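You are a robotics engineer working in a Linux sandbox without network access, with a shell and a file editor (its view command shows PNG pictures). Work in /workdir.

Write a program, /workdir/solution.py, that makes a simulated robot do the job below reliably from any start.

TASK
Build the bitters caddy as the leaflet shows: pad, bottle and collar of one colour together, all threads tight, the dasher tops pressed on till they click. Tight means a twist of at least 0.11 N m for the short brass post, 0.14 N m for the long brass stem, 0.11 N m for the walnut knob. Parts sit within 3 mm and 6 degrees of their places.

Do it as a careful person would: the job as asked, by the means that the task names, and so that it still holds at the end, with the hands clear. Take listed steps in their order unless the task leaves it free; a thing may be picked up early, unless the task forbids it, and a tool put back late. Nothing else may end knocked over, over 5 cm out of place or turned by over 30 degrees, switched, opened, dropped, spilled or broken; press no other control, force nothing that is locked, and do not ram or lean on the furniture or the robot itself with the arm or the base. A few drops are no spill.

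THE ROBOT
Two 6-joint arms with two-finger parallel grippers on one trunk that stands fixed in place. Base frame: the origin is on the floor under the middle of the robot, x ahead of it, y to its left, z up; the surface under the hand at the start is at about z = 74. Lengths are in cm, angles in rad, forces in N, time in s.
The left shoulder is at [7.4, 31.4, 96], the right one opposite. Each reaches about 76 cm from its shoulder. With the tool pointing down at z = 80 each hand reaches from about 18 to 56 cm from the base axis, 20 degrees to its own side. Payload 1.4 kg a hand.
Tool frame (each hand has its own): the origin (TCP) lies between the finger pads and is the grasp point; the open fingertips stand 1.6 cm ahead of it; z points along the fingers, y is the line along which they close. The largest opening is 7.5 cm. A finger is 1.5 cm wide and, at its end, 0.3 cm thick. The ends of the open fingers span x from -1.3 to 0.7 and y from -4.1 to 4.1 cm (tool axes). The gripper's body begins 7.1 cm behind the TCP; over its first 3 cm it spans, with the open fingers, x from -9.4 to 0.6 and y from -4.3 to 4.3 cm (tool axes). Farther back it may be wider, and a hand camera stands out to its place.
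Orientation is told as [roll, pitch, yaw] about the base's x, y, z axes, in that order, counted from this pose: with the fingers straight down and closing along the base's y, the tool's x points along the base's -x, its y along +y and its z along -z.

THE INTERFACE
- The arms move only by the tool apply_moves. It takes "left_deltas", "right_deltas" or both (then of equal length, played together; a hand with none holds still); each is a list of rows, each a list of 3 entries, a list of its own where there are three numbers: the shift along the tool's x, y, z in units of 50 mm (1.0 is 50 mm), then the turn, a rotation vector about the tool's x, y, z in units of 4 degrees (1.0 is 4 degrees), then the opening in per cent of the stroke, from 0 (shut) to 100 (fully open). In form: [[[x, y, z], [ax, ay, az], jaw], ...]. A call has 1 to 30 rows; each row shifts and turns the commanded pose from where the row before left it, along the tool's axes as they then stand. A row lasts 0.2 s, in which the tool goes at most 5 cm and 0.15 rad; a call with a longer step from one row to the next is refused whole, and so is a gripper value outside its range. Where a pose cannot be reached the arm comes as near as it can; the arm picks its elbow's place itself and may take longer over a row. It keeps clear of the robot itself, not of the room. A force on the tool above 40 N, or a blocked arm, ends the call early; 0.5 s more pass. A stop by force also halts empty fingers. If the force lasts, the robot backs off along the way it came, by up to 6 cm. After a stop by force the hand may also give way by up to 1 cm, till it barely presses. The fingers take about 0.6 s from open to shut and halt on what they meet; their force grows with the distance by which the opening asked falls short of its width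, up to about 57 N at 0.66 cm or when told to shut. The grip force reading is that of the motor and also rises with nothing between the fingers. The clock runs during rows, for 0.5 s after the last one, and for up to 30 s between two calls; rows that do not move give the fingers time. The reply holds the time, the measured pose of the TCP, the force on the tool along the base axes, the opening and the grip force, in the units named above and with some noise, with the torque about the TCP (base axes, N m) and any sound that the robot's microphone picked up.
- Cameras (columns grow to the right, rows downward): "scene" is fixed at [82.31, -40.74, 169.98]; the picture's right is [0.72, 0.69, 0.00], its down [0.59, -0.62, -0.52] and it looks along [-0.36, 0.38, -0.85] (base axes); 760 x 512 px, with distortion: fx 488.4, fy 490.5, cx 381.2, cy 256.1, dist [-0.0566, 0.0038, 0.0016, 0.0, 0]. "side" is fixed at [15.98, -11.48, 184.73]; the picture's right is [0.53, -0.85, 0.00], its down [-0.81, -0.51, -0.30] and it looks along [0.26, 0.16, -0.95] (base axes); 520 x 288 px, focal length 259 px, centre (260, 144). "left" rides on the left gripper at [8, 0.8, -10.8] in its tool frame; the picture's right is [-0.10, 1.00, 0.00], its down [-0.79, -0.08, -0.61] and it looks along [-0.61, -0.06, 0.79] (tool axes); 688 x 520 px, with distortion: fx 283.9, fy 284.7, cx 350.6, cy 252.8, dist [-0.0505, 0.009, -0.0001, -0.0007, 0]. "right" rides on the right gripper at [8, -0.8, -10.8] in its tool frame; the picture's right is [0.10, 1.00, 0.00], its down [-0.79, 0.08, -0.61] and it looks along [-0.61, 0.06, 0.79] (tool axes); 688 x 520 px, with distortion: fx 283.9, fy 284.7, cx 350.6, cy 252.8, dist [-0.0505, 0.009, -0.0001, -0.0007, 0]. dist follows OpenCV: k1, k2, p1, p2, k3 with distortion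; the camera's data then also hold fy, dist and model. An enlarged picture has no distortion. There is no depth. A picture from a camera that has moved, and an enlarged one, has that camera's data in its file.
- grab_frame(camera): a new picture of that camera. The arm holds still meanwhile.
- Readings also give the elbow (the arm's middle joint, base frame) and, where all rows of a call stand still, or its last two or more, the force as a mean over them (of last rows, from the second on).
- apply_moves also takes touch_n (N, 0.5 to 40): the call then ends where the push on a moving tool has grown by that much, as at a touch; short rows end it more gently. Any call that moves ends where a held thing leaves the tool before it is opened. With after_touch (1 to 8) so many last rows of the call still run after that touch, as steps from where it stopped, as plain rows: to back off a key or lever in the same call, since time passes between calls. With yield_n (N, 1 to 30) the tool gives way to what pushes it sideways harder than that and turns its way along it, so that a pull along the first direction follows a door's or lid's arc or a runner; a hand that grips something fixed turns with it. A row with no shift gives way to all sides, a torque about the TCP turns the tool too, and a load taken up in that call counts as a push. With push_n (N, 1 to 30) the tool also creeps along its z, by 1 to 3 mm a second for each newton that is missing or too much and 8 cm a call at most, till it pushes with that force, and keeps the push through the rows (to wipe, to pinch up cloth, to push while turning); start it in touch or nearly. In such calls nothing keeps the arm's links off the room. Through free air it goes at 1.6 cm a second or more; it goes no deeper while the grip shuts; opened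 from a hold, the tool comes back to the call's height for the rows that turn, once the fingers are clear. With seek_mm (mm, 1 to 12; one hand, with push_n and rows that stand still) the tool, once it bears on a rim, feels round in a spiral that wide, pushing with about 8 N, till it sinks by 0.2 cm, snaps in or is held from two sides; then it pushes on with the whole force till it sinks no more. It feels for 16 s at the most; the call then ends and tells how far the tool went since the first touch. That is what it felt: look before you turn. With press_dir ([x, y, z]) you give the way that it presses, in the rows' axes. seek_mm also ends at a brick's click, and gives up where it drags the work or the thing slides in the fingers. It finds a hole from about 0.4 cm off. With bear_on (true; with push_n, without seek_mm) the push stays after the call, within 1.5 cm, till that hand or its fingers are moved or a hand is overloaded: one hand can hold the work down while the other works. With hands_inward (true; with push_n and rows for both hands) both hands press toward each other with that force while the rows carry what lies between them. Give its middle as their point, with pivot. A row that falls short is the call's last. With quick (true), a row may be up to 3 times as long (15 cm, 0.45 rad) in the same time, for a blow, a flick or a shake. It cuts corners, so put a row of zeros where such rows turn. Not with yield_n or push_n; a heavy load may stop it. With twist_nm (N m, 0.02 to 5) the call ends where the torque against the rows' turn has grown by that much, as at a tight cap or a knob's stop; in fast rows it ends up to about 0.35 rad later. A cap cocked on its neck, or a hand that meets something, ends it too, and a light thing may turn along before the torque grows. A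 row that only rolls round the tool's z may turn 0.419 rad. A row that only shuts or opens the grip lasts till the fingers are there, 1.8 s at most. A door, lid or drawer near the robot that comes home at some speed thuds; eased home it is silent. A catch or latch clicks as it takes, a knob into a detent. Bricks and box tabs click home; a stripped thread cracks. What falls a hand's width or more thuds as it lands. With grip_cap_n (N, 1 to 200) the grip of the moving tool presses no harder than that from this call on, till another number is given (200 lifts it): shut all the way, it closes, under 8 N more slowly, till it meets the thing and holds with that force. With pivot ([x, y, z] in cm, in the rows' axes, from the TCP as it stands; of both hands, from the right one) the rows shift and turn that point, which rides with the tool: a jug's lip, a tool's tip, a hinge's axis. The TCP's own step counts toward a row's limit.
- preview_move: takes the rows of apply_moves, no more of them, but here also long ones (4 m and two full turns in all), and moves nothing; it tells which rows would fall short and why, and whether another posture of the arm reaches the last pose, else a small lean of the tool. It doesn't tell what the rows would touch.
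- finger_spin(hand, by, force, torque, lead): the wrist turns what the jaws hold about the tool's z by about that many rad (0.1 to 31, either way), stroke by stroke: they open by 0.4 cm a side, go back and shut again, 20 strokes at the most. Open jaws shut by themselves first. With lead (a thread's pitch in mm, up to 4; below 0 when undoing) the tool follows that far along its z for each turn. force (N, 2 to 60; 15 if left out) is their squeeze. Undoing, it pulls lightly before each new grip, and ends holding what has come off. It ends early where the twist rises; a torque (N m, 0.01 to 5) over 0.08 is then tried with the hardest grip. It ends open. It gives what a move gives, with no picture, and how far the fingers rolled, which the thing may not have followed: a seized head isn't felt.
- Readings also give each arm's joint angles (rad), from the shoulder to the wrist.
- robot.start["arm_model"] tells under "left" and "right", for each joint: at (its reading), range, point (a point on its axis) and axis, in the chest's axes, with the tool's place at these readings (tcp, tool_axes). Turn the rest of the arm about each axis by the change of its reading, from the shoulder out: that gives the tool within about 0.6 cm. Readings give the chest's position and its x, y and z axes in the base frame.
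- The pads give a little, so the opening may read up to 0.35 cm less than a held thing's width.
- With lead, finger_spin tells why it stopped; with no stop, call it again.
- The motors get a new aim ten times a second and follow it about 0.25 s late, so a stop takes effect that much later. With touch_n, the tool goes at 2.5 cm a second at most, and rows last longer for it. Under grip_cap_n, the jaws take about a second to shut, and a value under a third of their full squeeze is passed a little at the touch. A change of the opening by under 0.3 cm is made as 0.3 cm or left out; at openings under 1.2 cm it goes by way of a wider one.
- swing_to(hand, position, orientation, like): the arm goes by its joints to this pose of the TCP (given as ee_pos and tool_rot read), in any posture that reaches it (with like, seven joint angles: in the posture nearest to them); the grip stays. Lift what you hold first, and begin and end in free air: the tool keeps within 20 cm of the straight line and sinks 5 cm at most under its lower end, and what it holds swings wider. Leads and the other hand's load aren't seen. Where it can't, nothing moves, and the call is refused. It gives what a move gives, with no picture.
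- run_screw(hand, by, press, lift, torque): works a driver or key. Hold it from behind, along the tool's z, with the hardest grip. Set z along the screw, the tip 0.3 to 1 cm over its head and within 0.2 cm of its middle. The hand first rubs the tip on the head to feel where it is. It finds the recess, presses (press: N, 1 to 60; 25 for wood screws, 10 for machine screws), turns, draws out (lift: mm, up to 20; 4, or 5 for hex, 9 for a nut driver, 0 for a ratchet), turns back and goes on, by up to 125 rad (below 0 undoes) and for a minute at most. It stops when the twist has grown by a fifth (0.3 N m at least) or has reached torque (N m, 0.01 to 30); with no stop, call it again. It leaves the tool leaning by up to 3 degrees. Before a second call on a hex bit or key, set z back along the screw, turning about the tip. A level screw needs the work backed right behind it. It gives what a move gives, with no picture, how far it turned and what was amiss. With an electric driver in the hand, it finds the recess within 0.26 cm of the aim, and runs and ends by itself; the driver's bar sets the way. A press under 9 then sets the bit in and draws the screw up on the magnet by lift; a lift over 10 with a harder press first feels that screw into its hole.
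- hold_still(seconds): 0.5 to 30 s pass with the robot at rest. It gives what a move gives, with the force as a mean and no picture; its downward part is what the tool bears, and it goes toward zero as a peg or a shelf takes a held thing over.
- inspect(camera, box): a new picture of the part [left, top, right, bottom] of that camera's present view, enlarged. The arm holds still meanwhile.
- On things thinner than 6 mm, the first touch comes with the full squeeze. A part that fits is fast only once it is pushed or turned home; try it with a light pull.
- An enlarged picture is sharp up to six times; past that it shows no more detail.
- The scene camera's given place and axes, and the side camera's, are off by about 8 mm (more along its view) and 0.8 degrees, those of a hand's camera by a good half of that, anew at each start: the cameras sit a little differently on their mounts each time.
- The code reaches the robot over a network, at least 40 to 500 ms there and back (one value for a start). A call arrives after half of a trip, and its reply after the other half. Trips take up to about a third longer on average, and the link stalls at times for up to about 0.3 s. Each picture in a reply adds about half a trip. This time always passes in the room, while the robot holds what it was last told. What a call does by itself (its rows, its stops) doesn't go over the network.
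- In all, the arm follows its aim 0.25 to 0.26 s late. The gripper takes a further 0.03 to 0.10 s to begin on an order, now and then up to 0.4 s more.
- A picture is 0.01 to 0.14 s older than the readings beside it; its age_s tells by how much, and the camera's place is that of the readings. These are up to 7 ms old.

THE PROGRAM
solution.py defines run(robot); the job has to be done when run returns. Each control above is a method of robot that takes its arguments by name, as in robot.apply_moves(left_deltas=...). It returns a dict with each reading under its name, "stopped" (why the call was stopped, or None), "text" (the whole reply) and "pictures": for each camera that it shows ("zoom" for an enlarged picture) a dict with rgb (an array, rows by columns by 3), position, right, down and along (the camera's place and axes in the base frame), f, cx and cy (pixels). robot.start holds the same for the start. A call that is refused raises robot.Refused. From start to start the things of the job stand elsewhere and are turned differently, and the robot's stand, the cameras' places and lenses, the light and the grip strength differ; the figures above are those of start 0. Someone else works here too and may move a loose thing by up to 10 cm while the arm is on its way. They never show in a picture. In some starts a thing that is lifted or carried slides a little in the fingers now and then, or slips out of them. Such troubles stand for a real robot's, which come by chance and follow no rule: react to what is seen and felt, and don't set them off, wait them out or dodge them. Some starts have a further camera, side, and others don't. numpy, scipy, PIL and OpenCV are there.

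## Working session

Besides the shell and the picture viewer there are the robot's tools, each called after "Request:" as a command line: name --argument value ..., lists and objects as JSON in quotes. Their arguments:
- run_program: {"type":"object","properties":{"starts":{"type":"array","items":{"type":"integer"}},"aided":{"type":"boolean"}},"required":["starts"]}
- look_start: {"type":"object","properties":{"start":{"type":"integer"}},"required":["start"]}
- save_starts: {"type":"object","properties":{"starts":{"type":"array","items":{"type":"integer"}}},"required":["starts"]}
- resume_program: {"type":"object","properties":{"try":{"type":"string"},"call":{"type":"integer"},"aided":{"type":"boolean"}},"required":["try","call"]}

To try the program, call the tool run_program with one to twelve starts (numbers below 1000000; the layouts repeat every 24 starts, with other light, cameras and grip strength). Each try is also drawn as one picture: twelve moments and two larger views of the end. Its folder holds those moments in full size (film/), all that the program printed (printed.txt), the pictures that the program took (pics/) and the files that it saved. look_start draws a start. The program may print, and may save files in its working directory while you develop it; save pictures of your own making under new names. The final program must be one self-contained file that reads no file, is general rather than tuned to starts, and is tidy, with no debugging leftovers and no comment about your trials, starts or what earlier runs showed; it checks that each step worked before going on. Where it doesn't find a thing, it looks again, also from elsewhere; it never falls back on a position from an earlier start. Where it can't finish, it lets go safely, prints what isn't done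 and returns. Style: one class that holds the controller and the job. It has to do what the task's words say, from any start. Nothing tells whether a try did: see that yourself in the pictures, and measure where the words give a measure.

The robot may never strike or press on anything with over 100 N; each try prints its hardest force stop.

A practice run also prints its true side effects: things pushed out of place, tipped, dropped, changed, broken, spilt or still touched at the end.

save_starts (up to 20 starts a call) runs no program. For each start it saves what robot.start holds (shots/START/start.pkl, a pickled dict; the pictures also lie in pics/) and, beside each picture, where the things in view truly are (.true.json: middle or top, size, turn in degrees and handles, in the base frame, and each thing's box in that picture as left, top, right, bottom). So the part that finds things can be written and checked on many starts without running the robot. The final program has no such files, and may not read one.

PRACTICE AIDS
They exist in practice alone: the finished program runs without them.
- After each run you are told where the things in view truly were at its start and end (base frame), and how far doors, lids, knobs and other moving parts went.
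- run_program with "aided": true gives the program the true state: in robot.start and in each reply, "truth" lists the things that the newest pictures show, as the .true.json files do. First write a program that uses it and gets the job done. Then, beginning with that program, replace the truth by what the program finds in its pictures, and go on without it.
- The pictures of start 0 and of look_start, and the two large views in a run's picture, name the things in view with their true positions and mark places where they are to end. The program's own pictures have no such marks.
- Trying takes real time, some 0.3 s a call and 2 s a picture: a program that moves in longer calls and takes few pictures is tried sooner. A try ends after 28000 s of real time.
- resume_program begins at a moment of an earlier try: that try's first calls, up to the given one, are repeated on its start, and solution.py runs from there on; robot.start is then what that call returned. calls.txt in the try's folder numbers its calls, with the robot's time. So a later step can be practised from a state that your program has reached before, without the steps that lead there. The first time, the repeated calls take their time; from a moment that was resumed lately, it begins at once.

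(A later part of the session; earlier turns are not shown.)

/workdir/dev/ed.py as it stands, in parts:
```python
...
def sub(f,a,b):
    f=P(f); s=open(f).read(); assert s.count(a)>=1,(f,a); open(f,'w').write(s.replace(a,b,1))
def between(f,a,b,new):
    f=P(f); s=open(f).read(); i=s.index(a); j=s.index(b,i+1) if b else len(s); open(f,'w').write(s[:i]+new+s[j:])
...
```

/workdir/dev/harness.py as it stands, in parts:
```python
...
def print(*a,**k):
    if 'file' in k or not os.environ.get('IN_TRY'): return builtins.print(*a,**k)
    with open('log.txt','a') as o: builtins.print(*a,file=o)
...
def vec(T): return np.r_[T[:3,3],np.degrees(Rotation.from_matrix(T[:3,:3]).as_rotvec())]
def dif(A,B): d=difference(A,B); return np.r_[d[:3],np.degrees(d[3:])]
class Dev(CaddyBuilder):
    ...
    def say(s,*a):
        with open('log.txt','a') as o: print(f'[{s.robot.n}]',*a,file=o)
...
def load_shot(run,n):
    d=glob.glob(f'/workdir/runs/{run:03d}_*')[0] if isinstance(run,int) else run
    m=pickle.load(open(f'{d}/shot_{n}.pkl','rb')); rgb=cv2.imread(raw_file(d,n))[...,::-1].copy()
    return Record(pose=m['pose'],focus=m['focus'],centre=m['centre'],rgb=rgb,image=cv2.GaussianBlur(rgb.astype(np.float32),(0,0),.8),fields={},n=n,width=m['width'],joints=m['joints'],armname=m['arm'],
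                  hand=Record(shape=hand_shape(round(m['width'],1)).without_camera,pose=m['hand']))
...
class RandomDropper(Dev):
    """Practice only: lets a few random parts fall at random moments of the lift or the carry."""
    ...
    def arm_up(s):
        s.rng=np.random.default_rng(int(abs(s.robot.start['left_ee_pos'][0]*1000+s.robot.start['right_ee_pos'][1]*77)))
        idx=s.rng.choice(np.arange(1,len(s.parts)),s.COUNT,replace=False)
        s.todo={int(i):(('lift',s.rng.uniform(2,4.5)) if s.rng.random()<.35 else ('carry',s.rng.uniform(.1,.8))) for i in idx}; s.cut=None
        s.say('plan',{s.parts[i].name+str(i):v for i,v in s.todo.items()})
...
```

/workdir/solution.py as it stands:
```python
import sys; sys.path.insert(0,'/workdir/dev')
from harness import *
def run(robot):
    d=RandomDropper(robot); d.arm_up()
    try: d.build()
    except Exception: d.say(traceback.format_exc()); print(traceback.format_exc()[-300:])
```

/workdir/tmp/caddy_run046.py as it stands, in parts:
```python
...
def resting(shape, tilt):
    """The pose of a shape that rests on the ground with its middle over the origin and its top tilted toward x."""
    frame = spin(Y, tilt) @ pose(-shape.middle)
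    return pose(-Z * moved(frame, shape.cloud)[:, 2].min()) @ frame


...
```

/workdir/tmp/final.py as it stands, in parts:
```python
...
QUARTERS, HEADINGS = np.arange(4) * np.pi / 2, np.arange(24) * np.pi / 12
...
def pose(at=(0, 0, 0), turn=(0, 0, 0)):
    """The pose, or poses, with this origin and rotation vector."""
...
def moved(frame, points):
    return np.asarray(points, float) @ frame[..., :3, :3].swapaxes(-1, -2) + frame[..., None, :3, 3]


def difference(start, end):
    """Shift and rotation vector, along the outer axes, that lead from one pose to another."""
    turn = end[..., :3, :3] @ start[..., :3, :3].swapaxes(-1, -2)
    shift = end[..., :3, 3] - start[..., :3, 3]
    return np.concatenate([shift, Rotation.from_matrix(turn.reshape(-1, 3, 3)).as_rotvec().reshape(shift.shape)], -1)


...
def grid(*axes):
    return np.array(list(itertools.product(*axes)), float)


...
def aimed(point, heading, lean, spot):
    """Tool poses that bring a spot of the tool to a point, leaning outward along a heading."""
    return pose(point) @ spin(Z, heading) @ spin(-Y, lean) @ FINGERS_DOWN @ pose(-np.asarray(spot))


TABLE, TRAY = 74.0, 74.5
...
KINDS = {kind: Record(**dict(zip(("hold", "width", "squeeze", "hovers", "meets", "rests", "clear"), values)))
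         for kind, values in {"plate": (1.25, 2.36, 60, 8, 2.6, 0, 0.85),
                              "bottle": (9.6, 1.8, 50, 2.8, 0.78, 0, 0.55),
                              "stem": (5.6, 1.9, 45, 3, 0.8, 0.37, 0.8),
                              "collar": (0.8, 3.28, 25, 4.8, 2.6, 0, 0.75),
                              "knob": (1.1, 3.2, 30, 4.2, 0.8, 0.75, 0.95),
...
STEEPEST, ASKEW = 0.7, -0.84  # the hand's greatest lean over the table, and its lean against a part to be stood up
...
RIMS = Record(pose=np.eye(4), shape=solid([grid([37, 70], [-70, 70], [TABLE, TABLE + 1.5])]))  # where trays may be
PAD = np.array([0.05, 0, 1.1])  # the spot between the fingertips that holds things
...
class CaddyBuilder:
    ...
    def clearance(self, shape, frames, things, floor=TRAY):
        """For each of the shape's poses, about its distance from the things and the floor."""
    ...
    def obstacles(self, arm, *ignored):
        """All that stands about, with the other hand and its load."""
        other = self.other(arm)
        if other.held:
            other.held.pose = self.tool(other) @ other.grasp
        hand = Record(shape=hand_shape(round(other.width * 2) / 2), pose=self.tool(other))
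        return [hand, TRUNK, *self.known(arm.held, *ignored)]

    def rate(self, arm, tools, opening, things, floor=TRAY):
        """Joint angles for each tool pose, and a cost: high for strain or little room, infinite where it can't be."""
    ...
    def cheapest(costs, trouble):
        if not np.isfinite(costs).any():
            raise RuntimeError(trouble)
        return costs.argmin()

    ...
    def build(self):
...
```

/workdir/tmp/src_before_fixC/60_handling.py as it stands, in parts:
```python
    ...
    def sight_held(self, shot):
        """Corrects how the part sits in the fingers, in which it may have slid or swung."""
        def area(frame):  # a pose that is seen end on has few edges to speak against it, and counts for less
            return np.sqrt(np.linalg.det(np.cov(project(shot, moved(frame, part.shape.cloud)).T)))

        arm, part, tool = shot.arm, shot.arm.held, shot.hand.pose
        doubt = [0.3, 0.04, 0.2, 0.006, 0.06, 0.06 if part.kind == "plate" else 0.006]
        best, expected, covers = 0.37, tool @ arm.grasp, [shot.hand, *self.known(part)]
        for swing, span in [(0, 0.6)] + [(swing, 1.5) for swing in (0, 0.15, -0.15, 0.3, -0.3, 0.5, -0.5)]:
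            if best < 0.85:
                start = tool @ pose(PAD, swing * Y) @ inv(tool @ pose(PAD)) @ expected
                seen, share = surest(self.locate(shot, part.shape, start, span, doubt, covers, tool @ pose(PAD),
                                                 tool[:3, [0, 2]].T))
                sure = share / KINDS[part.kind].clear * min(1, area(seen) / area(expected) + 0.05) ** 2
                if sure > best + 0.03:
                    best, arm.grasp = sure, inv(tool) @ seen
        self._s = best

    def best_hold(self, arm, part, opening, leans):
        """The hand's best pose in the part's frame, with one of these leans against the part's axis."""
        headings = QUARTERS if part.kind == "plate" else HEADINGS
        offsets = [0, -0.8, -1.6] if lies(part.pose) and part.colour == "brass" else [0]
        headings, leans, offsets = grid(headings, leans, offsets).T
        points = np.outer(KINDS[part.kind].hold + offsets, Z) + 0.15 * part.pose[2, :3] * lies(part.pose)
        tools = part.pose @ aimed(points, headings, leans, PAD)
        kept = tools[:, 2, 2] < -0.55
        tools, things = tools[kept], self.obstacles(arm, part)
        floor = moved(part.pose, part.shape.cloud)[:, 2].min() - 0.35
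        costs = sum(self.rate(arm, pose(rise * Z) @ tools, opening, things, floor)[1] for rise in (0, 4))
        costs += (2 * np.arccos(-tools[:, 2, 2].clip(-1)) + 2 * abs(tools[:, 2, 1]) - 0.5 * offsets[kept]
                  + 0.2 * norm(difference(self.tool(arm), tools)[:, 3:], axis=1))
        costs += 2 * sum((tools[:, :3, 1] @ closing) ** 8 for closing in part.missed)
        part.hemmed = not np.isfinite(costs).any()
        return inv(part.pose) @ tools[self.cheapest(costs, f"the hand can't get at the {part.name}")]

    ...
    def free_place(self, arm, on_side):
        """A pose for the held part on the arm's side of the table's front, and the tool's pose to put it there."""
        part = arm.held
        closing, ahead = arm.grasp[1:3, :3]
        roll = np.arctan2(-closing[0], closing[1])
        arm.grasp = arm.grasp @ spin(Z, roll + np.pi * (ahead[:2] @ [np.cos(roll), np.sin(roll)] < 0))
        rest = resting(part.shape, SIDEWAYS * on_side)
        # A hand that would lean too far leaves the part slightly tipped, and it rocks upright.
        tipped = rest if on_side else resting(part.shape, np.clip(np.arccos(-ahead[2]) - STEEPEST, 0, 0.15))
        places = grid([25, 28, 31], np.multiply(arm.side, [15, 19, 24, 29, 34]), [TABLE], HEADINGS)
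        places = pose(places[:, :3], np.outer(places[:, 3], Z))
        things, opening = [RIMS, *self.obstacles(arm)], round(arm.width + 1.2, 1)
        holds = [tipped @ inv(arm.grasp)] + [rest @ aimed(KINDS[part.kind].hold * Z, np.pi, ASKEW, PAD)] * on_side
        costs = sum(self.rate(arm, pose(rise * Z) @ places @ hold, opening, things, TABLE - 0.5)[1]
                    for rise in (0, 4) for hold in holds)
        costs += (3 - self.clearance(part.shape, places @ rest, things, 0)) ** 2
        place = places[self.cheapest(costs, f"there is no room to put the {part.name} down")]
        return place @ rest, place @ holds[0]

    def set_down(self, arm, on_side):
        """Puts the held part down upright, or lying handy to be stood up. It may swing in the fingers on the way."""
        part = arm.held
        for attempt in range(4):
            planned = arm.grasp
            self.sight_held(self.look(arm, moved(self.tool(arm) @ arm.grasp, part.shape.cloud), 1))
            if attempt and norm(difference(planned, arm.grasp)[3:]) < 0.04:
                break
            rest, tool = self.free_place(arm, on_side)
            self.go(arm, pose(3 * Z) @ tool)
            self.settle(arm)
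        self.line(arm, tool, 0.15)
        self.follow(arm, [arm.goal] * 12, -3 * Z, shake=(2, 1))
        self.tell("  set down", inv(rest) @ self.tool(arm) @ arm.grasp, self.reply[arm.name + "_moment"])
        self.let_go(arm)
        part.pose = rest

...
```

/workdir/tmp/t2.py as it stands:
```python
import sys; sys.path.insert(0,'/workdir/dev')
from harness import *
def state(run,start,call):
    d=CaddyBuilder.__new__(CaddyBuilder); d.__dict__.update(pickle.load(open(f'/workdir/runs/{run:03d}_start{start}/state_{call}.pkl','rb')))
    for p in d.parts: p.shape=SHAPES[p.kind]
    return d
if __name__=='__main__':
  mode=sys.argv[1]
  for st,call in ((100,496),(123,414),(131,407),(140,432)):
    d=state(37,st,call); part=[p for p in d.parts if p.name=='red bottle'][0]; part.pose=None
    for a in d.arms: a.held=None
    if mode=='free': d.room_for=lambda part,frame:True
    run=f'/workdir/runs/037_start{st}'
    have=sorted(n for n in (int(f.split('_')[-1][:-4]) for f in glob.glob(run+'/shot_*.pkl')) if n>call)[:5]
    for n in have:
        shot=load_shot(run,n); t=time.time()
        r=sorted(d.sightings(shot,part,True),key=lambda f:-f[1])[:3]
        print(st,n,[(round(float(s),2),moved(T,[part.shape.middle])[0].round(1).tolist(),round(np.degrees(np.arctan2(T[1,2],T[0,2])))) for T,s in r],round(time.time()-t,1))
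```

```bash
cd /workdir; cat > tmp/e.py <<'E'
import sys; sys.path.insert(0,'/workdir/dev')
from ed import *
sub('60_handling.py','''                sure = share / KINDS[part.kind].clear * min(1, area(seen) / area(expected) + 0.05) ** 2
                if sure''','''                sure = share / KINDS[part.kind].clear * min(1, area(seen) / area(expected) + 0.05) ** 2
                rise = (seen - expected)[2, :3] @ part.shape.middle + (seen - expected)[2, 3]
                sure -= 0.4 * norm(difference(expected, seen)[3:]) + 0.1 * max(rise, 0)  # it rarely swings, least of all up
                if sure''')
sub('60_handling.py','''                rise = (seen - expected)[2, :3] @ part.shape.middle + (seen - expected)[2, 3]
                sure -= 0.4 * norm(difference(expected, seen)[3:]) + 0.1 * max(rise, 0)  # it rarely swings, least of all up
''','''                swung, rise = norm(difference(expected, seen)[3:]), moved(seen - expected, [part.shape.middle])[0, 2]
                sure -= 0.4 * swung + 0.1 * max(rise, 0)  # a swing needs plain proof, the more so against gravity
''')
sub('60_handling.py','costs += 2 * sum((tools[:, :3, 1] @ closing) ** 8 for closing in part.missed)','costs += 1.5 * sum((tools[:, :3, 1] @ closing) ** power for closing in part.missed for power in (2, 8))')
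between('60_handling.py','''        rest = resting(part.shape, SIDEWAYS * on_side)
''','''    def set_down''','''        rest, slant = resting(part.shape, SIDEWAYS * on_side), np.arccos(-ahead[2])
        places = grid([25, 28, 31], np.multiply(arm.side, [15, 19, 24, 29, 34]), [TABLE], HEADINGS)
        places = pose(places[:, :3], np.outer(places[:, 3], Z))
        things, opening = [RIMS, *self.obstacles(arm)], round(arm.width + 1.2, 1)
        next_holds = [rest @ aimed(KINDS[part.kind].hold * Z, np.pi, ASKEW, PAD)] * on_side
        for lean in (STEEPEST, 0.35, 0):  # a hand that can't lean enough leaves the part tipped, and it rocks to rest
            hold = resting(part.shape, np.clip(SIDEWAYS * on_side, slant - lean, slant + lean)) @ inv(arm.grasp)
            costs = sum(self.rate(arm, pose(rise * Z) @ places @ one, opening, things, TABLE - 0.5)[1]
                        for rise in (0, 4) for one in [hold, *next_holds])
            if np.isfinite(costs).any():
                break
        costs += (3 - self.clearance(part.shape, places @ rest, things, 0)) ** 2
        place = places[self.cheapest(costs, f"there is no room to put the {part.name} down")]
        return place @ rest, place @ hold

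''')
build()
E
python3 tmp/e.py; cat > tmp/t19.py <<'E'
import sys,re; sys.path.insert(0,'/workdir/tmp')
from t2 import *
R='/workdir/runs/046_start185'; d=state(46,185,437); arm=d.left; part=arm.held; d.setbacks=0
print(vec(arm.grasp)); rest,tool=d.free_place(arm,True); print(vec(rest),vec(tool@arm.grasp),tool[:3,2:].T, moved(tool@arm.grasp,part.shape.cloud)[:,2].min())
g425=pose([-10,-.1,.3],np.radians([-118.5,-.3,-135.]))
g0=pose(PAD,np.radians(7.38)*Y)@pose(-PAD)@g425
arm.grasp=g0
for n in (425,428,436):
    shot=load_shot(R,n); shot.arm=arm; d.sight_held(shot); print(n,d._s,dif(g0,arm.grasp))
rest,tool=d.free_place(arm,True); print(vec(rest),vec(tool@arm.grasp),tool[:3,2:].T)
E
python3 tmp/t19.py; python3 dev/final.py tmp/final_try.py
```

```text
[  -6.996   -0.136   -6.397  -63.332   -0.356 -168.399]
[ 29.398  39.216  75.99   80.18   61.524 -80.18 ] [ 29.382  39.156  76.976  87.361  67.034 -75.048] [[-0.164 -0.623 -0.765]
 [26.837 30.032 76.59 ]] 74.0
425 0.5493236884059436 [-0.123 -0.049  0.162  0.018  1.293  0.14 ]
428 0.6498727063341794 [-0.167 -0.092  0.165  0.034  0.89   0.256]
436 0.7185664154437945 [-0.236 -0.095  0.197  0.029  0.439  0.308]
[ 32.398  39.216  75.99   80.18   61.524 -80.18 ] [ 32.398  39.216  75.99   80.18   61.524 -80.18 ] [[ 0.002  0.006 -1.   ]
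 [29.672 29.316 77.719]]
kw never read maxsize; kw never read borderMode; kw never read initial; kw never read grip_cap_n; kw never read rgb; kw never read keepdims; kw never read keepdims; kw never read position; kw never read orientation; kw never read like; kw never read default; kw never read rgb; kw never read keepdims; kw never read f_scale; kw never read x_scale; kw never read max_nfev; kw never read keepdims; 1347 lines
```

```bash
cd /workdir; cat > tmp/dropper.py <<'E'
import sys; sys.path.insert(0,'/workdir/dev')
from harness import *
def run(robot):
    d=RandomDropper(robot); d.COUNT=4; d.arm_up()
    try: d.build()
    except Exception: d.say(traceback.format_exc()); print(traceback.format_exc()[-300:])
E
cp tmp/dropper.py solution.py; cp dev/caddy.py tmp/caddy_run047.py
```

```text
(no output)
```

Request:
run_program --starts '[196,197,198,199,200,201,202,203,204,205,206,207]'

```text
start 196: the program ran to its end; ended at 2598 s after 1140 calls; force stops 0; side effects: none; picture: runs/047_start196/film.png
truly, at the start (base frame, cm): marble caddy base middle [51.1, 9.6, 75.4], turned -35.0 degrees; walnut gallery plate middle [59.2, -22.7, 75.4], turned -87.0 degrees; orange bitters bottle middle [61.3, 43.3, 79.9], turned -90.0 degrees; orange neck collar middle [52.8, 49.5, 75.0], turned -90.0 degrees; red bitters bottle middle [61.3, 55.7, 79.9], turned -90.0 degrees; red neck collar middle [52.8, 37.1, 75.0], turned -90.0 degrees; green bitters bottle middle [61.3, 37.1, 79.9], turned -90.0 degrees; green neck collar middle [52.8, 55.7, 75.0], turned -90.0 degrees; blue bitters bottle middle [61.3, 49.5, 79.9], turned -90.0 degrees; blue neck collar middle [54.3, 42.0, 75.0], turned 1.0 degrees; short brass post middle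 [58.4, -34.7, 77.6], turned -87.0 degrees; long brass stem middle [63.9, -34.4, 78.4], turned -87.0 degrees; walnut knob middle [48.0, -35.9, 75.8], turned -87.0 degrees; steel dasher top middle [45.3, 49.5, 76.0], turned -90.0 degrees; steel dasher top middle [45.3, 40.2, 76.0], turned -90.0 degrees; steel dasher top middle [34.4, -26.9, 75.5], turned 122.0 degrees
truly, at the end (base frame, cm): marble caddy base middle [32.9, 0.6, 75.4], turned -43.0 degrees; walnut gallery plate middle [32.9, 0.6, 80.5], turned -44.0 degrees; orange bitters bottle middle [27.1, 0.5, 80.6], turned -162.0 degrees; orange neck collar middle [27.1, 0.5, 83.9], turned -147.0 degrees; red bitters bottle middle [33.1, -5.2, 80.6], turned -165.0 degrees; red neck collar middle [33.1, -5.1, 83.9], turned -144.0 degrees; green bitters bottle middle [38.7, 0.9, 80.6], turned -134.0 degrees; green neck collar middle [38.6, 0.9, 83.9], turned -149.0 degrees; blue bitters bottle middle [32.7, 6.4, 80.6], turned -143.0 degrees; blue neck collar middle [32.6, 6.5, 83.9], turned -85.0 degrees; short brass post middle [32.9, 0.6, 79.1], turned -6.0 degrees; long brass stem middle [32.9, 0.6, 85.3], turned -49.0 degrees; walnut knob middle [32.9, 0.6, 89.7], turned 59.0 degrees; steel dasher top middle [38.7, 0.9, 86.3], turned -76.0 degrees; steel dasher top middle [27.1, 0.5, 86.3], turned -164.0 degrees; steel dasher top middle [32.7, 6.4, 86.3], turned 123.0 degrees
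The caddy is built.

start 197: the program ran to its end; ended at 3352 s after 1363 calls; force stops 0; side effects: none; picture: runs/047_start197/film.png
truly, at the start (base frame, cm): marble caddy base middle [50.8, 3.9, 75.4], turned 24.0 degrees; walnut gallery plate middle [59.7, -27.0, 75.4], turned -82.0 degrees; orange bitters bottle middle [60.9, 37.3, 79.9], turned -180.0 degrees; orange neck collar middle [52.8, 44.5, 75.0], turned -90.0 degrees; red bitters bottle middle [61.3, 50.7, 79.9], turned -90.0 degrees; red neck collar middle [52.8, 32.1, 75.0], turned -90.0 degrees; green bitters bottle middle [61.3, 32.1, 79.9], turned -90.0 degrees; green neck collar middle [52.8, 50.7, 75.0], turned -90.0 degrees; blue bitters bottle middle [61.3, 44.5, 79.9], turned -90.0 degrees; blue neck collar middle [50.3, 38.3, 75.0], turned -27.0 degrees; short brass post middle [59.8, -39.0, 77.6], turned -82.0 degrees; long brass stem middle [65.3, -38.3, 78.4], turned -82.0 degrees; walnut knob middle [49.5, -41.0, 75.8], turned -82.0 degrees; steel dasher top middle [45.3, 44.5, 76.0], turned -90.0 degrees; steel dasher top middle [45.3, 35.2, 76.0], turned -90.0 degrees; steel dasher top middle [42.9, -23.0, 76.0], turned 137.0 degrees
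truly, at the end (base frame, cm): marble caddy base middle [32.7, 0.5, 75.4], turned 47.0 degrees; walnut gallery plate middle [32.7, 0.5, 80.5], turned -44.0 degrees; orange bitters bottle middle [32.8, -5.2, 80.6], turned 125.0 degrees; orange neck collar middle [32.8, -5.2, 83.9], turned -120.0 degrees; red bitters bottle middle [38.4, 0.8, 80.6], turned -152.0 degrees; red neck collar middle [38.4, 0.8, 83.9], turned -106.0 degrees; green bitters bottle middle [32.4, 6.4, 80.6], turned -116.0 degrees; green neck collar middle [32.4, 6.4, 83.9], turned -147.0 degrees; blue bitters bottle middle [26.8, 0.4, 80.6], turned -159.0 degrees; blue neck collar middle [26.8, 0.4, 83.9], turned -133.0 degrees; short brass post middle [32.7, 0.5, 79.1], turned -12.0 degrees; long brass stem middle [32.7, 0.5, 85.3], turned -40.0 degrees; walnut knob middle [32.7, 0.5, 89.7], turned 17.0 degrees; steel dasher top middle [38.4, 0.8, 86.3], turned -38.0 degrees; steel dasher top middle [32.4, 6.4, 86.3], turned -127.0 degrees; steel dasher top middle [32.8, -5.2, 86.3], turned -124.0 degrees
The caddy is built.

start 198: the program ran to its end; ended at 4362 s after 1778 calls; force stops 0; side effects: none; picture: runs/047_start198/film.png
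truly, at the start (base frame, cm): marble caddy base middle [50.7, 13.5, 75.4], turned -80.0 degrees; walnut gallery plate middle [58.3, -26.1, 75.4], turned -90.0 degrees; orange bitters bottle middle [61.3, 38.3, 79.9], turned -90.0 degrees; orange neck collar middle [51.1, 44.2, 75.0], turned -91.0 degrees; red bitters bottle middle [61.3, 50.7, 79.9], turned -90.0 degrees; red neck collar middle [48.0, 31.4, 75.0], turned 52.0 degrees; green bitters bottle middle [61.3, 32.1, 79.9], turned -90.0 degrees; green neck collar middle [52.8, 50.7, 75.0], turned -90.0 degrees; blue bitters bottle middle [57.9, 45.0, 79.9], turned -79.0 degrees; blue neck collar middle [46.3, 39.6, 75.0], turned 174.0 degrees; short brass post middle [53.9, -38.0, 75.4], turned 62.0 degrees; long brass stem middle [62.3, -38.1, 78.4], turned -90.0 degrees; walnut knob middle [46.3, -38.6, 75.8], turned -90.0 degrees; steel dasher top middle [45.3, 44.5, 76.0], turned -90.0 degrees; steel dasher top middle [46.9, 49.1, 76.0], turned 155.0 degrees; steel dasher top middle [35.5, -21.6, 75.5], turned 117.0 degrees
truly, at the end (base frame, cm): marble caddy base middle [32.3, 0.0, 75.4], turned -45.0 degrees; walnut gallery plate middle [32.3, 0.0, 80.5], turned -45.0 degrees; orange bitters bottle middle [26.5, 0.1, 80.6], turned -150.0 degrees; orange neck collar middle [26.5, 0.2, 83.9], turned -121.0 degrees; red bitters bottle middle [32.3, -5.7, 80.6], turned -162.0 degrees; red neck collar middle [32.3, -5.7, 83.9], turned -63.0 degrees; green bitters bottle middle [38.0, 0.1, 80.6], turned -120.0 degrees; green neck collar middle [38.0, 0.1, 83.9], turned -151.0 degrees; blue bitters bottle middle [32.2, 5.8, 80.6], turned -136.0 degrees; blue neck collar middle [32.2, 5.9, 83.9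], turned 130.0 degrees; short brass post middle [32.3, 0.0, 79.1], turned 16.0 degrees; long brass stem middle [32.3, 0.0, 85.3], turned -38.0 degrees; walnut knob middle [46.2, -38.6, 75.8], turned -90.0 degrees; steel dasher top middle [32.3, -5.7, 86.3], turned -75.0 degrees; steel dasher top middle [38.0, 0.1, 86.3], turned 152.0 degrees; steel dasher top middle [32.2, 5.8, 86.3], turned 101.0 degrees
Giving up: too many setbacks
Not done: dasher, knob

start 199: the program ran to its end; ended at 3237 s after 1425 calls; force stops 0; side effects: none; picture: runs/047_start199/film.png
truly, at the start (base frame, cm): marble caddy base middle [42.6, 7.0, 75.4], turned 53.0 degrees; walnut gallery plate middle [58.3, -26.1, 75.4], turned -90.0 degrees; orange bitters bottle middle [61.3, 38.3, 79.9], turned -90.0 degrees; orange neck collar middle [52.8, 44.5, 75.0], turned -90.0 degrees; red bitters bottle middle [61.3, 50.7, 79.9], turned -90.0 degrees; red neck collar middle [48.7, 30.6, 75.0], turned 44.0 degrees; green bitters bottle middle [61.3, 32.1, 79.9], turned -90.0 degrees; green neck collar middle [49.9, 50.2, 75.0], turned -165.0 degrees; blue bitters bottle middle [59.4, 44.8, 79.9], turned 22.0 degrees; blue neck collar middle [55.9, 35.0, 75.0], turned 106.0 degrees; short brass post middle [52.5, -37.9, 75.4], turned -179.0 degrees; long brass stem middle [62.3, -38.1, 78.4], turned -90.0 degrees; walnut knob middle [46.3, -38.6, 75.8], turned -90.0 degrees; steel dasher top middle [43.0, 49.2, 76.0], turned 67.0 degrees; steel dasher top middle [45.3, 35.2, 76.0], turned -90.0 degrees; steel dasher top middle [45.8, -21.6, 76.0], turned -90.0 degrees
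truly, at the end (base frame, cm): marble caddy base middle [32.6, 0.7, 75.4], turned 47.0 degrees; walnut gallery plate middle [32.5, 0.7, 80.5], turned -46.0 degrees; orange bitters bottle middle [32.7, -5.1, 80.6], turned -147.0 degrees; orange neck collar middle [32.6, -5.0, 84.0], turned -165.0 degrees; red bitters bottle middle [38.3, 0.9, 80.6], turned -152.0 degrees; red neck collar middle [38.3, 0.9, 83.9], turned 161.0 degrees; green bitters bottle middle [32.4, 6.4, 80.6], turned -53.0 degrees; green neck collar middle [32.4, 6.5, 84.0], turned 136.0 degrees; blue bitters bottle middle [26.8, 0.6, 80.6], turned -54.0 degrees; blue neck collar middle [26.7, 0.6, 83.9], turned 18.0 degrees; short brass post middle [32.6, 0.7, 79.1], turned 37.0 degrees; long brass stem middle [32.6, 0.7, 85.3], turned -53.0 degrees; walnut knob middle [32.6, 0.7, 89.7], turned 86.0 degrees; steel dasher top middle [32.7, -5.1, 86.3], turned 9.0 degrees; steel dasher top middle [38.3, 0.9, 86.3], turned 139.0 degrees; steel dasher top middle [32.5, 6.5, 86.3], turned 17.0 degrees
The caddy is built.

start 200: the program ran to its end; ended at 2669 s after 1177 calls; force stops 0; side effects: none; picture: runs/047_start200/film.png
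truly, at the start (base frame, cm): marble caddy base middle [47.4, 2.4, 75.4], turned -42.0 degrees; walnut gallery plate middle [58.3, -26.1, 75.4], turned -90.0 degrees; orange bitters bottle middle [60.4, 36.5, 79.9], turned -99.0 degrees; orange neck collar middle [52.9, 43.9, 75.0], turned -99.0 degrees; red bitters bottle middle [62.3, 48.7, 79.9], turned -99.0 degrees; red neck collar middle [54.6, 31.7, 75.0], turned -106.0 degrees; green bitters bottle middle [59.5, 30.3, 79.9], turned -99.0 degrees; green neck collar middle [53.9, 50.0, 75.0], turned -99.0 degrees; blue bitters bottle middle [46.7, 46.5, 79.9], turned -124.0 degrees; blue neck collar middle [58.1, 42.3, 75.0], turned 170.0 degrees; short brass post middle [52.8, -39.5, 75.4], turned 140.0 degrees; long brass stem middle [62.3, -38.1, 78.4], turned -90.0 degrees; walnut knob middle [46.3, -38.6, 75.8], turned -90.0 degrees; steel dasher top middle [26.1, 45.4, 75.5], turned 53.0 degrees; steel dasher top middle [44.7, 39.1, 76.0], turned -164.0 degrees; steel dasher top middle [34.3, -30.0, 75.5], turned 97.0 degrees
truly, at the end (base frame, cm): marble caddy base middle [33.1, -0.2, 75.4], turned -45.0 degrees; walnut gallery plate middle [33.0, -0.1, 80.5], turned -46.0 degrees; orange bitters bottle middle [27.2, -0.1, 80.6], turned -152.0 degrees; orange neck collar middle [27.2, -0.1, 83.9], turned -164.0 degrees; red bitters bottle middle [33.0, -5.9, 80.6], turned -158.0 degrees; red neck collar middle [33.0, -5.9, 83.9], turned -153.0 degrees; green bitters bottle middle [38.8, -0.1, 80.6], turned -143.0 degrees; green neck collar middle [38.7, -0.1, 83.9], turned -105.0 degrees; blue bitters bottle middle [33.0, 5.6, 80.6], turned 143.0 degrees; blue neck collar middle [32.9, 5.7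, 83.9], turned 112.0 degrees; short brass post middle [33.1, -0.2, 79.1], turned 55.0 degrees; long brass stem middle [33.1, -0.2, 85.3], turned -41.0 degrees; walnut knob middle [33.1, -0.2, 89.7], turned 10.0 degrees; steel dasher top middle [33.0, -5.9, 86.3], turned 20.0 degrees; steel dasher top middle [38.8, -0.1, 86.3], turned -136.0 degrees; steel dasher top middle [27.2, -0.1, 86.3], turned -176.0 degrees
The caddy is built.

start 201: the program ran to its end; ended at 3436 s after 1474 calls; force stops 0; side effects: none; picture: runs/047_start201/film.png
truly, at the start (base frame, cm): marble caddy base middle [42.9, 3.6, 75.4], turned 70.0 degrees; walnut gallery plate middle [49.3, -31.7, 75.4], turned -8.0 degrees; orange bitters bottle middle [61.3, 33.3, 79.9], turned -90.0 degrees; orange neck collar middle [52.8, 39.5, 75.0], turned -90.0 degrees; red bitters bottle middle [61.3, 45.7, 79.9], turned -90.0 degrees; red neck collar middle [55.1, 27.1, 75.0], turned 179.0 degrees; green bitters bottle middle [61.3, 27.1, 79.9], turned -90.0 degrees; green neck collar middle [54.7, 44.9, 75.0], turned 96.0 degrees; blue bitters bottle middle [61.3, 39.5, 79.9], turned -90.0 degrees; blue neck collar middle [52.8, 33.3, 75.0], turned -90.0 degrees; short brass post middle [51.5, -43.2, 75.4], turned 136.0 degrees; long brass stem middle [62.3, -43.1, 78.4], turned -90.0 degrees; walnut knob middle [46.3, -43.6, 75.8], turned -90.0 degrees; steel dasher top middle [44.2, 42.7, 76.0], turned 49.0 degrees; steel dasher top middle [45.3, 30.2, 76.0], turned -90.0 degrees; steel dasher top middle [35.1, -31.0, 75.5], turned 110.0 degrees
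truly, at the end (base frame, cm): marble caddy base middle [31.9, 0.4, 75.4], turned 48.0 degrees; walnut gallery plate middle [31.9, 0.4, 80.5], turned 47.0 degrees; orange bitters bottle middle [32.3, -5.3, 80.6], turned -159.0 degrees; orange neck collar middle [32.2, -5.2, 83.9], turned -114.0 degrees; red bitters bottle middle [37.7, 0.8, 80.6], turned -132.0 degrees; red neck collar middle [37.7, 0.9, 83.9], turned 149.0 degrees; green bitters bottle middle [31.6, 6.3, 80.6], turned -114.0 degrees; green neck collar middle [31.6, 6.3, 83.9], turned -178.0 degrees; blue bitters bottle middle [26.1, 0.1, 80.6], turned -162.0 degrees; blue neck collar middle [26.1, 0.2, 83.9], turned -158.0 degrees; short brass post middle [31.9, 0.4, 79.1], turned 56.0 degrees; long brass stem middle [31.9, 0.4, 85.3], turned -41.0 degrees; walnut knob middle [31.9, 0.4, 89.7], turned 57.0 degrees; steel dasher top middle [31.6, 6.3, 86.3], turned -5.0 degrees; steel dasher top middle [37.7, 0.8, 86.3], turned -173.0 degrees; steel dasher top middle [32.3, -5.3, 86.3], turned -157.0 degrees
The caddy is built.

start 202: the program ran to its end; ended at 2609 s after 1124 calls; force stops 0; side effects: none; picture: runs/047_start202/film.png
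truly, at the start (base frame, cm): marble caddy base middle [45.3, 10.0, 75.4], turned -147.0 degrees; walnut gallery plate middle [58.3, -26.1, 75.4], turned -90.0 degrees; orange bitters bottle middle [61.3, 38.3, 79.9], turned -90.0 degrees; orange neck collar middle [50.6, 44.4, 75.0], turned 18.0 degrees; red bitters bottle middle [61.3, 50.7, 79.9], turned -90.0 degrees; red neck collar middle [52.8, 32.1, 75.0], turned -90.0 degrees; green bitters bottle middle [61.3, 32.1, 79.9], turned -90.0 degrees; green neck collar middle [52.8, 50.7, 75.0], turned -90.0 degrees; blue bitters bottle middle [61.3, 44.5, 79.9], turned -90.0 degrees; blue neck collar middle [52.8, 38.3, 75.0], turned -90.0 degrees; short brass post middle [56.8, -38.1, 77.6], turned -90.0 degrees; long brass stem middle [62.3, -38.1, 78.4], turned -90.0 degrees; walnut knob middle [46.3, -38.6, 75.8], turned -90.0 degrees; steel dasher top middle [45.3, 44.5, 76.0], turned -90.0 degrees; steel dasher top middle [45.3, 35.2, 76.0], turned -90.0 degrees; steel dasher top middle [44.9, -28.4, 76.0], turned -116.0 degrees
truly, at the end (base frame, cm): marble caddy base middle [31.4, 0.4, 75.4], turned -133.0 degrees; walnut gallery plate middle [31.3, 0.4, 80.5], turned -44.0 degrees; orange bitters bottle middle [31.2, 6.3, 80.6], turned -136.0 degrees; orange neck collar middle [31.2, 6.3, 83.9], turned 44.0 degrees; red bitters bottle middle [25.6, 0.3, 80.6], turned 180.0 degrees; red neck collar middle [25.6, 0.3, 83.9], turned -115.0 degrees; green bitters bottle middle [31.5, -5.4, 80.6], turned -145.0 degrees; green neck collar middle [31.6, -5.3, 83.9], turned -162.0 degrees; blue bitters bottle middle [37.2, 0.6, 80.6], turned -148.0 degrees; blue neck collar middle [37.1, 0.7, 83.9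], turned -132.0 degrees; short brass post middle [31.4, 0.4, 79.1], turned -16.0 degrees; long brass stem middle [31.4, 0.4, 85.3], turned -43.0 degrees; walnut knob middle [31.4, 0.4, 89.7], turned 80.0 degrees; steel dasher top middle [31.2, 6.3, 86.3], turned -143.0 degrees; steel dasher top middle [25.6, 0.3, 86.3], turned 178.0 degrees; steel dasher top middle [37.2, 0.6, 86.3], turned 143.0 degrees
The caddy is built.

start 203: the program ran to its end; ended at 6281 s after 2846 calls; force stops 0; side effects: none; picture: runs/047_start203/film.png
truly, at the start (base frame, cm): marble caddy base middle [43.9, 11.5, 75.4], turned -28.0 degrees; walnut gallery plate middle [58.3, -26.1, 75.4], turned -90.0 degrees; orange bitters bottle middle [61.3, 38.3, 79.9], turned -90.0 degrees; orange neck collar middle [47.9, 41.9, 75.0], turned 14.0 degrees; red bitters bottle middle [61.3, 50.7, 79.9], turned -90.0 degrees; red neck collar middle [50.4, 31.8, 75.0], turned -57.0 degrees; green bitters bottle middle [61.3, 32.1, 79.9], turned -90.0 degrees; green neck collar middle [52.8, 50.7, 75.0], turned -90.0 degrees; blue bitters bottle middle [61.3, 44.5, 79.9], turned -90.0 degrees; blue neck collar middle [52.8, 38.3, 75.0], turned -90.0 degrees; short brass post middle [56.8, -38.1, 77.6], turned -90.0 degrees; long brass stem middle [62.3, -38.1, 78.4], turned -90.0 degrees; walnut knob middle [46.3, -38.6, 75.8], turned -90.0 degrees; steel dasher top middle [43.9, 49.7, 76.0], turned 113.0 degrees; steel dasher top middle [45.3, 35.2, 76.0], turned -90.0 degrees; steel dasher top middle [44.3, -24.2, 76.0], turned 101.0 degrees
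truly, at the end (base frame, cm): marble caddy base middle [32.7, 1.0, 75.4], turned -43.0 degrees; walnut gallery plate middle [32.7, 1.0, 80.5], turned -45.0 degrees; orange bitters bottle middle [26.9, 0.8, 80.6], turned -143.0 degrees; orange neck collar middle [28.1, 5.4, 80.6], turned -67.0 degrees; red bitters bottle middle [32.9, -4.7, 80.6], turned -167.0 degrees; red neck collar middle [32.9, -4.7, 83.9], turned 140.0 degrees; green bitters bottle middle [38.5, 1.2, 80.6], turned -116.0 degrees; green neck collar middle [38.4, 1.3, 83.9], turned -131.0 degrees; blue bitters bottle middle [32.5, 6.8, 80.6], turned -154.0 degrees; blue neck collar middle [32.4, 6.8, 83.9], turned -118.0 degrees; short brass post middle [32.7, 1.0, 79.1], turned -1.0 degrees; long brass stem middle [32.7, 1.0, 85.3], turned -49.0 degrees; walnut knob middle [46.2, -38.6, 75.8], turned -90.0 degrees; steel dasher top middle [43.9, 49.7, 76.0], turned 113.0 degrees; steel dasher top middle [45.3, 35.2, 76.0], turned -90.0 degrees; steel dasher top middle [44.2, -24.2, 76.0], turned 101.0 degrees
Giving up: too many setbacks
Not done: orange collar, dasher, dasher, dasher, dasher, knob

start 204: the program ran to its end; ended at 3069 s after 1299 calls; force stops 0; side effects: none; picture: runs/047_start204/film.png
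truly, at the start (base frame, cm): marble caddy base middle [46.8, -1.8, 75.4], turned -15.0 degrees; walnut gallery plate middle [58.3, -36.1, 75.4], turned -90.0 degrees; orange bitters bottle middle [57.6, 28.2, 79.9], turned 34.0 degrees; orange neck collar middle [52.6, 34.5, 75.0], turned -89.0 degrees; red bitters bottle middle [61.0, 40.9, 79.9], turned -89.0 degrees; red neck collar middle [52.9, 22.1, 75.0], turned -89.0 degrees; green bitters bottle middle [61.4, 22.3, 79.9], turned -89.0 degrees; green neck collar middle [52.5, 40.7, 75.0], turned -89.0 degrees; blue bitters bottle middle [61.1, 34.7, 79.9], turned -89.0 degrees; blue neck collar middle [47.9, 29.7, 75.0], turned -85.0 degrees; short brass post middle [53.0, -48.6, 75.4], turned -69.0 degrees; long brass stem middle [62.3, -48.1, 78.4], turned -90.0 degrees; walnut knob middle [46.3, -48.6, 75.8], turned -90.0 degrees; steel dasher top middle [45.5, 38.0, 76.0], turned 37.0 degrees; steel dasher top middle [45.3, 25.0, 76.0], turned -89.0 degrees; steel dasher top middle [33.1, -38.0, 75.5], turned 117.0 degrees
truly, at the end (base frame, cm): marble caddy base middle [32.6, 2.5, 75.4], turned -45.0 degrees; walnut gallery plate middle [32.6, 2.5, 80.5], turned -48.0 degrees; orange bitters bottle middle [26.8, 2.6, 80.6], turned -12.0 degrees; orange neck collar middle [26.8, 2.6, 83.9], turned -133.0 degrees; red bitters bottle middle [32.5, -3.3, 80.6], turned -146.0 degrees; red neck collar middle [32.5, -3.2, 83.9], turned -104.0 degrees; green bitters bottle middle [38.4, 2.4, 80.6], turned -45.0 degrees; green neck collar middle [38.4, 2.5, 83.9], turned -124.0 degrees; blue bitters bottle middle [32.7, 8.3, 80.6], turned -47.0 degrees; blue neck collar middle [32.6, 8.3, 83.9],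 turned 115.0 degrees; short brass post middle [32.6, 2.5, 79.1], turned 95.0 degrees; long brass stem middle [32.6, 2.5, 85.3], turned -42.0 degrees; walnut knob middle [32.6, 2.5, 89.7], turned 83.0 degrees; steel dasher top middle [26.8, 2.6, 86.3], turned -9.0 degrees; steel dasher top middle [32.5, -3.3, 86.3], turned 91.0 degrees; steel dasher top middle [32.7, 8.3, 86.3], turned -61.0 degrees
The caddy is built.

start 205: the program ran to its end; ended at 3615 s after 1448 calls; force stops 0; side effects: none; picture: runs/047_start205/film.png
truly, at the start (base frame, cm): marble caddy base middle [54.2, 4.3, 75.4], turned -80.0 degrees; walnut gallery plate middle [58.5, -26.4, 75.4], turned -85.0 degrees; orange bitters bottle middle [61.3, 38.3, 79.9], turned -90.0 degrees; orange neck collar middle [52.8, 44.5, 75.0], turned -90.0 degrees; red bitters bottle middle [61.3, 50.7, 79.9], turned -90.0 degrees; red neck collar middle [52.8, 32.1, 75.0], turned -90.0 degrees; green bitters bottle middle [61.3, 32.1, 79.9], turned -90.0 degrees; green neck collar middle [52.8, 50.7, 75.0], turned -90.0 degrees; blue bitters bottle middle [61.3, 44.5, 79.9], turned -90.0 degrees; blue neck collar middle [46.6, 42.4, 75.0], turned 18.0 degrees; short brass post middle [58.0, -38.4, 77.6], turned -85.0 degrees; long brass stem middle [63.5, -38.0, 78.4], turned -85.0 degrees; walnut knob middle [47.6, -39.8, 75.8], turned -85.0 degrees; steel dasher top middle [43.8, 47.8, 76.0], turned 139.0 degrees; steel dasher top middle [45.3, 35.2, 76.0], turned -90.0 degrees; steel dasher top middle [44.0, -26.1, 76.0], turned 132.0 degrees
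truly, at the end (base frame, cm): marble caddy base middle [32.8, -0.1, 75.4], turned -44.0 degrees; walnut gallery plate middle [32.7, -0.2, 80.5], turned -45.0 degrees; orange bitters bottle middle [27.0, -0.2, 80.6], turned -153.0 degrees; orange neck collar middle [26.9, -0.1, 83.9], turned -137.0 degrees; red bitters bottle middle [32.8, -5.9, 80.6], turned -67.0 degrees; red neck collar middle [32.7, -5.9, 83.9], turned -129.0 degrees; green bitters bottle middle [38.5, 0.0, 80.6], turned -128.0 degrees; green neck collar middle [38.5, 0.1, 83.9], turned 22.0 degrees; blue bitters bottle middle [32.6, 5.6, 80.6], turned -150.0 degrees; blue neck collar middle [32.5, 5.7, 83.9], turned -23.0 degrees; short brass post middle [32.8, -0.1, 79.1], turned -11.0 degrees; long brass stem middle [32.8, -0.1, 85.3], turned -42.0 degrees; walnut knob middle [32.8, -0.1, 89.7], turned 40.0 degrees; steel dasher top middle [38.5, 0.0, 86.3], turned 143.0 degrees; steel dasher top middle [32.8, -5.9, 86.3], turned 104.0 degrees; steel dasher top middle [27.0, -0.2, 86.3], turned 37.0 degrees
The caddy is built.

start 206: the program ran to its end; ended at 2803 s after 1171 calls; force stops 0; side effects: none; picture: runs/047_start206/film.png
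truly, at the start (base frame, cm): marble caddy base middle [53.0, 1.3, 75.4], turned 164.0 degrees; walnut gallery plate middle [58.3, -26.1, 75.4], turned -90.0 degrees; orange bitters bottle middle [61.3, 38.3, 79.9], turned -90.0 degrees; orange neck collar middle [52.8, 44.5, 75.0], turned -90.0 degrees; red bitters bottle middle [61.3, 50.7, 79.9], turned -90.0 degrees; red neck collar middle [54.0, 31.0, 75.0], turned 112.0 degrees; green bitters bottle middle [61.3, 32.1, 79.9], turned -90.0 degrees; green neck collar middle [52.8, 50.7, 75.0], turned -90.0 degrees; blue bitters bottle middle [61.3, 44.5, 79.9], turned -90.0 degrees; blue neck collar middle [55.0, 38.7, 75.0], turned 165.0 degrees; short brass post middle [56.8, -38.1, 77.6], turned -90.0 degrees; long brass stem middle [62.3, -38.1, 78.4], turned -90.0 degrees; walnut knob middle [46.3, -38.6, 75.8], turned -90.0 degrees; steel dasher top middle [45.3, 44.5, 76.0], turned -90.0 degrees; steel dasher top middle [45.3, 35.2, 76.0], turned -90.0 degrees; steel dasher top middle [32.8, -27.8, 75.5], turned -82.0 degrees
truly, at the end (base frame, cm): marble caddy base middle [32.8, -0.3, 75.4], turned 139.0 degrees; walnut gallery plate middle [32.8, -0.3, 80.5], turned -42.0 degrees; orange bitters bottle middle [38.5, 0.1, 80.6], turned -140.0 degrees; orange neck collar middle [38.5, 0.1, 83.9], turned -114.0 degrees; red bitters bottle middle [32.4, 5.6, 80.6], turned -175.0 degrees; red neck collar middle [32.3, 5.6, 83.9], turned 67.0 degrees; green bitters bottle middle [27.1, -0.7, 80.6], turned -146.0 degrees; green neck collar middle [27.0, -0.7, 83.9], turned -171.0 degrees; blue bitters bottle middle [33.1, -6.1, 80.6], turned -161.0 degrees; blue neck collar middle [33.1, -6.0,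 83.9], turned 100.0 degrees; short brass post middle [32.8, -0.3, 79.1], turned -13.0 degrees; long brass stem middle [32.8, -0.3, 85.3], turned -45.0 degrees; walnut knob middle [32.8, -0.3, 89.7], turned 61.0 degrees; steel dasher top middle [32.4, 5.6, 86.3], turned -148.0 degrees; steel dasher top middle [38.5, 0.1, 86.3], turned 168.0 degrees; steel dasher top middle [33.1, -6.1, 86.3], turned -30.0 degrees
The caddy is built.

start 207: the program ran to its end; ended at 3153 s after 1491 calls; force stops 0; side effects: none; picture: runs/047_start207/film.png
truly, at the start (base frame, cm): marble caddy base middle [48.1, 13.3, 75.4], turned 140.0 degrees; walnut gallery plate middle [58.3, -26.1, 75.4], turned -90.0 degrees; orange bitters bottle middle [61.3, 38.3, 79.9], turned -90.0 degrees; orange neck collar middle [52.8, 44.5, 75.0], turned -90.0 degrees; red bitters bottle middle [61.3, 50.7, 79.9], turned -90.0 degrees; red neck collar middle [50.8, 32.7, 75.0], turned -39.0 degrees; green bitters bottle middle [61.3, 32.1, 79.9], turned -90.0 degrees; green neck collar middle [52.8, 50.7, 75.0], turned -90.0 degrees; blue bitters bottle middle [61.3, 44.5, 79.9], turned -90.0 degrees; blue neck collar middle [52.8, 38.3, 75.0], turned -90.0 degrees; short brass post middle [56.8, -38.1, 77.6], turned -90.0 degrees; long brass stem middle [62.3, -38.1, 78.4], turned -90.0 degrees; walnut knob middle [46.3, -38.6, 75.8], turned -90.0 degrees; steel dasher top middle [45.4, 38.6, 76.0], turned 36.0 degrees; steel dasher top middle [26.9, 40.2, 75.5], turned 78.0 degrees; steel dasher top middle [45.8, -21.6, 76.0], turned -90.0 degrees
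truly, at the end (base frame, cm): marble caddy base middle [32.1, 0.8, 75.4], turned 136.0 degrees; walnut gallery plate middle [32.1, 0.7, 80.5], turned -44.0 degrees; orange bitters bottle middle [38.0, 0.9, 80.6], turned -154.0 degrees; orange neck collar middle [37.9, 1.0, 83.9], turned -131.0 degrees; red bitters bottle middle [32.1, 6.6, 80.6], turned -147.0 degrees; red neck collar middle [32.0, 6.7, 83.9], turned -21.0 degrees; green bitters bottle middle [26.3, 0.7, 80.6], turned -150.0 degrees; green neck collar middle [26.3, 0.7, 83.9], turned -163.0 degrees; blue bitters bottle middle [32.1, -4.9, 80.6], turned -171.0 degrees; blue neck collar middle [32.1, -4.9, 83.9], turned -129.0 degrees; short brass post middle [32.1, 0.8, 79.1], turned 12.0 degrees; long brass stem middle [32.1, 0.8, 85.3], turned -47.0 degrees; walnut knob middle [46.3, -38.6, 75.8], turned -90.0 degrees; steel dasher top middle [32.1, 6.6, 86.3], turned -20.0 degrees; steel dasher top middle [38.6, 37.3, 75.0], turned -139.0 degrees; steel dasher top middle [26.3, 0.7, 86.3], turned -57.0 degrees
Giving up: too many setbacks
Not done: dasher, knob
```

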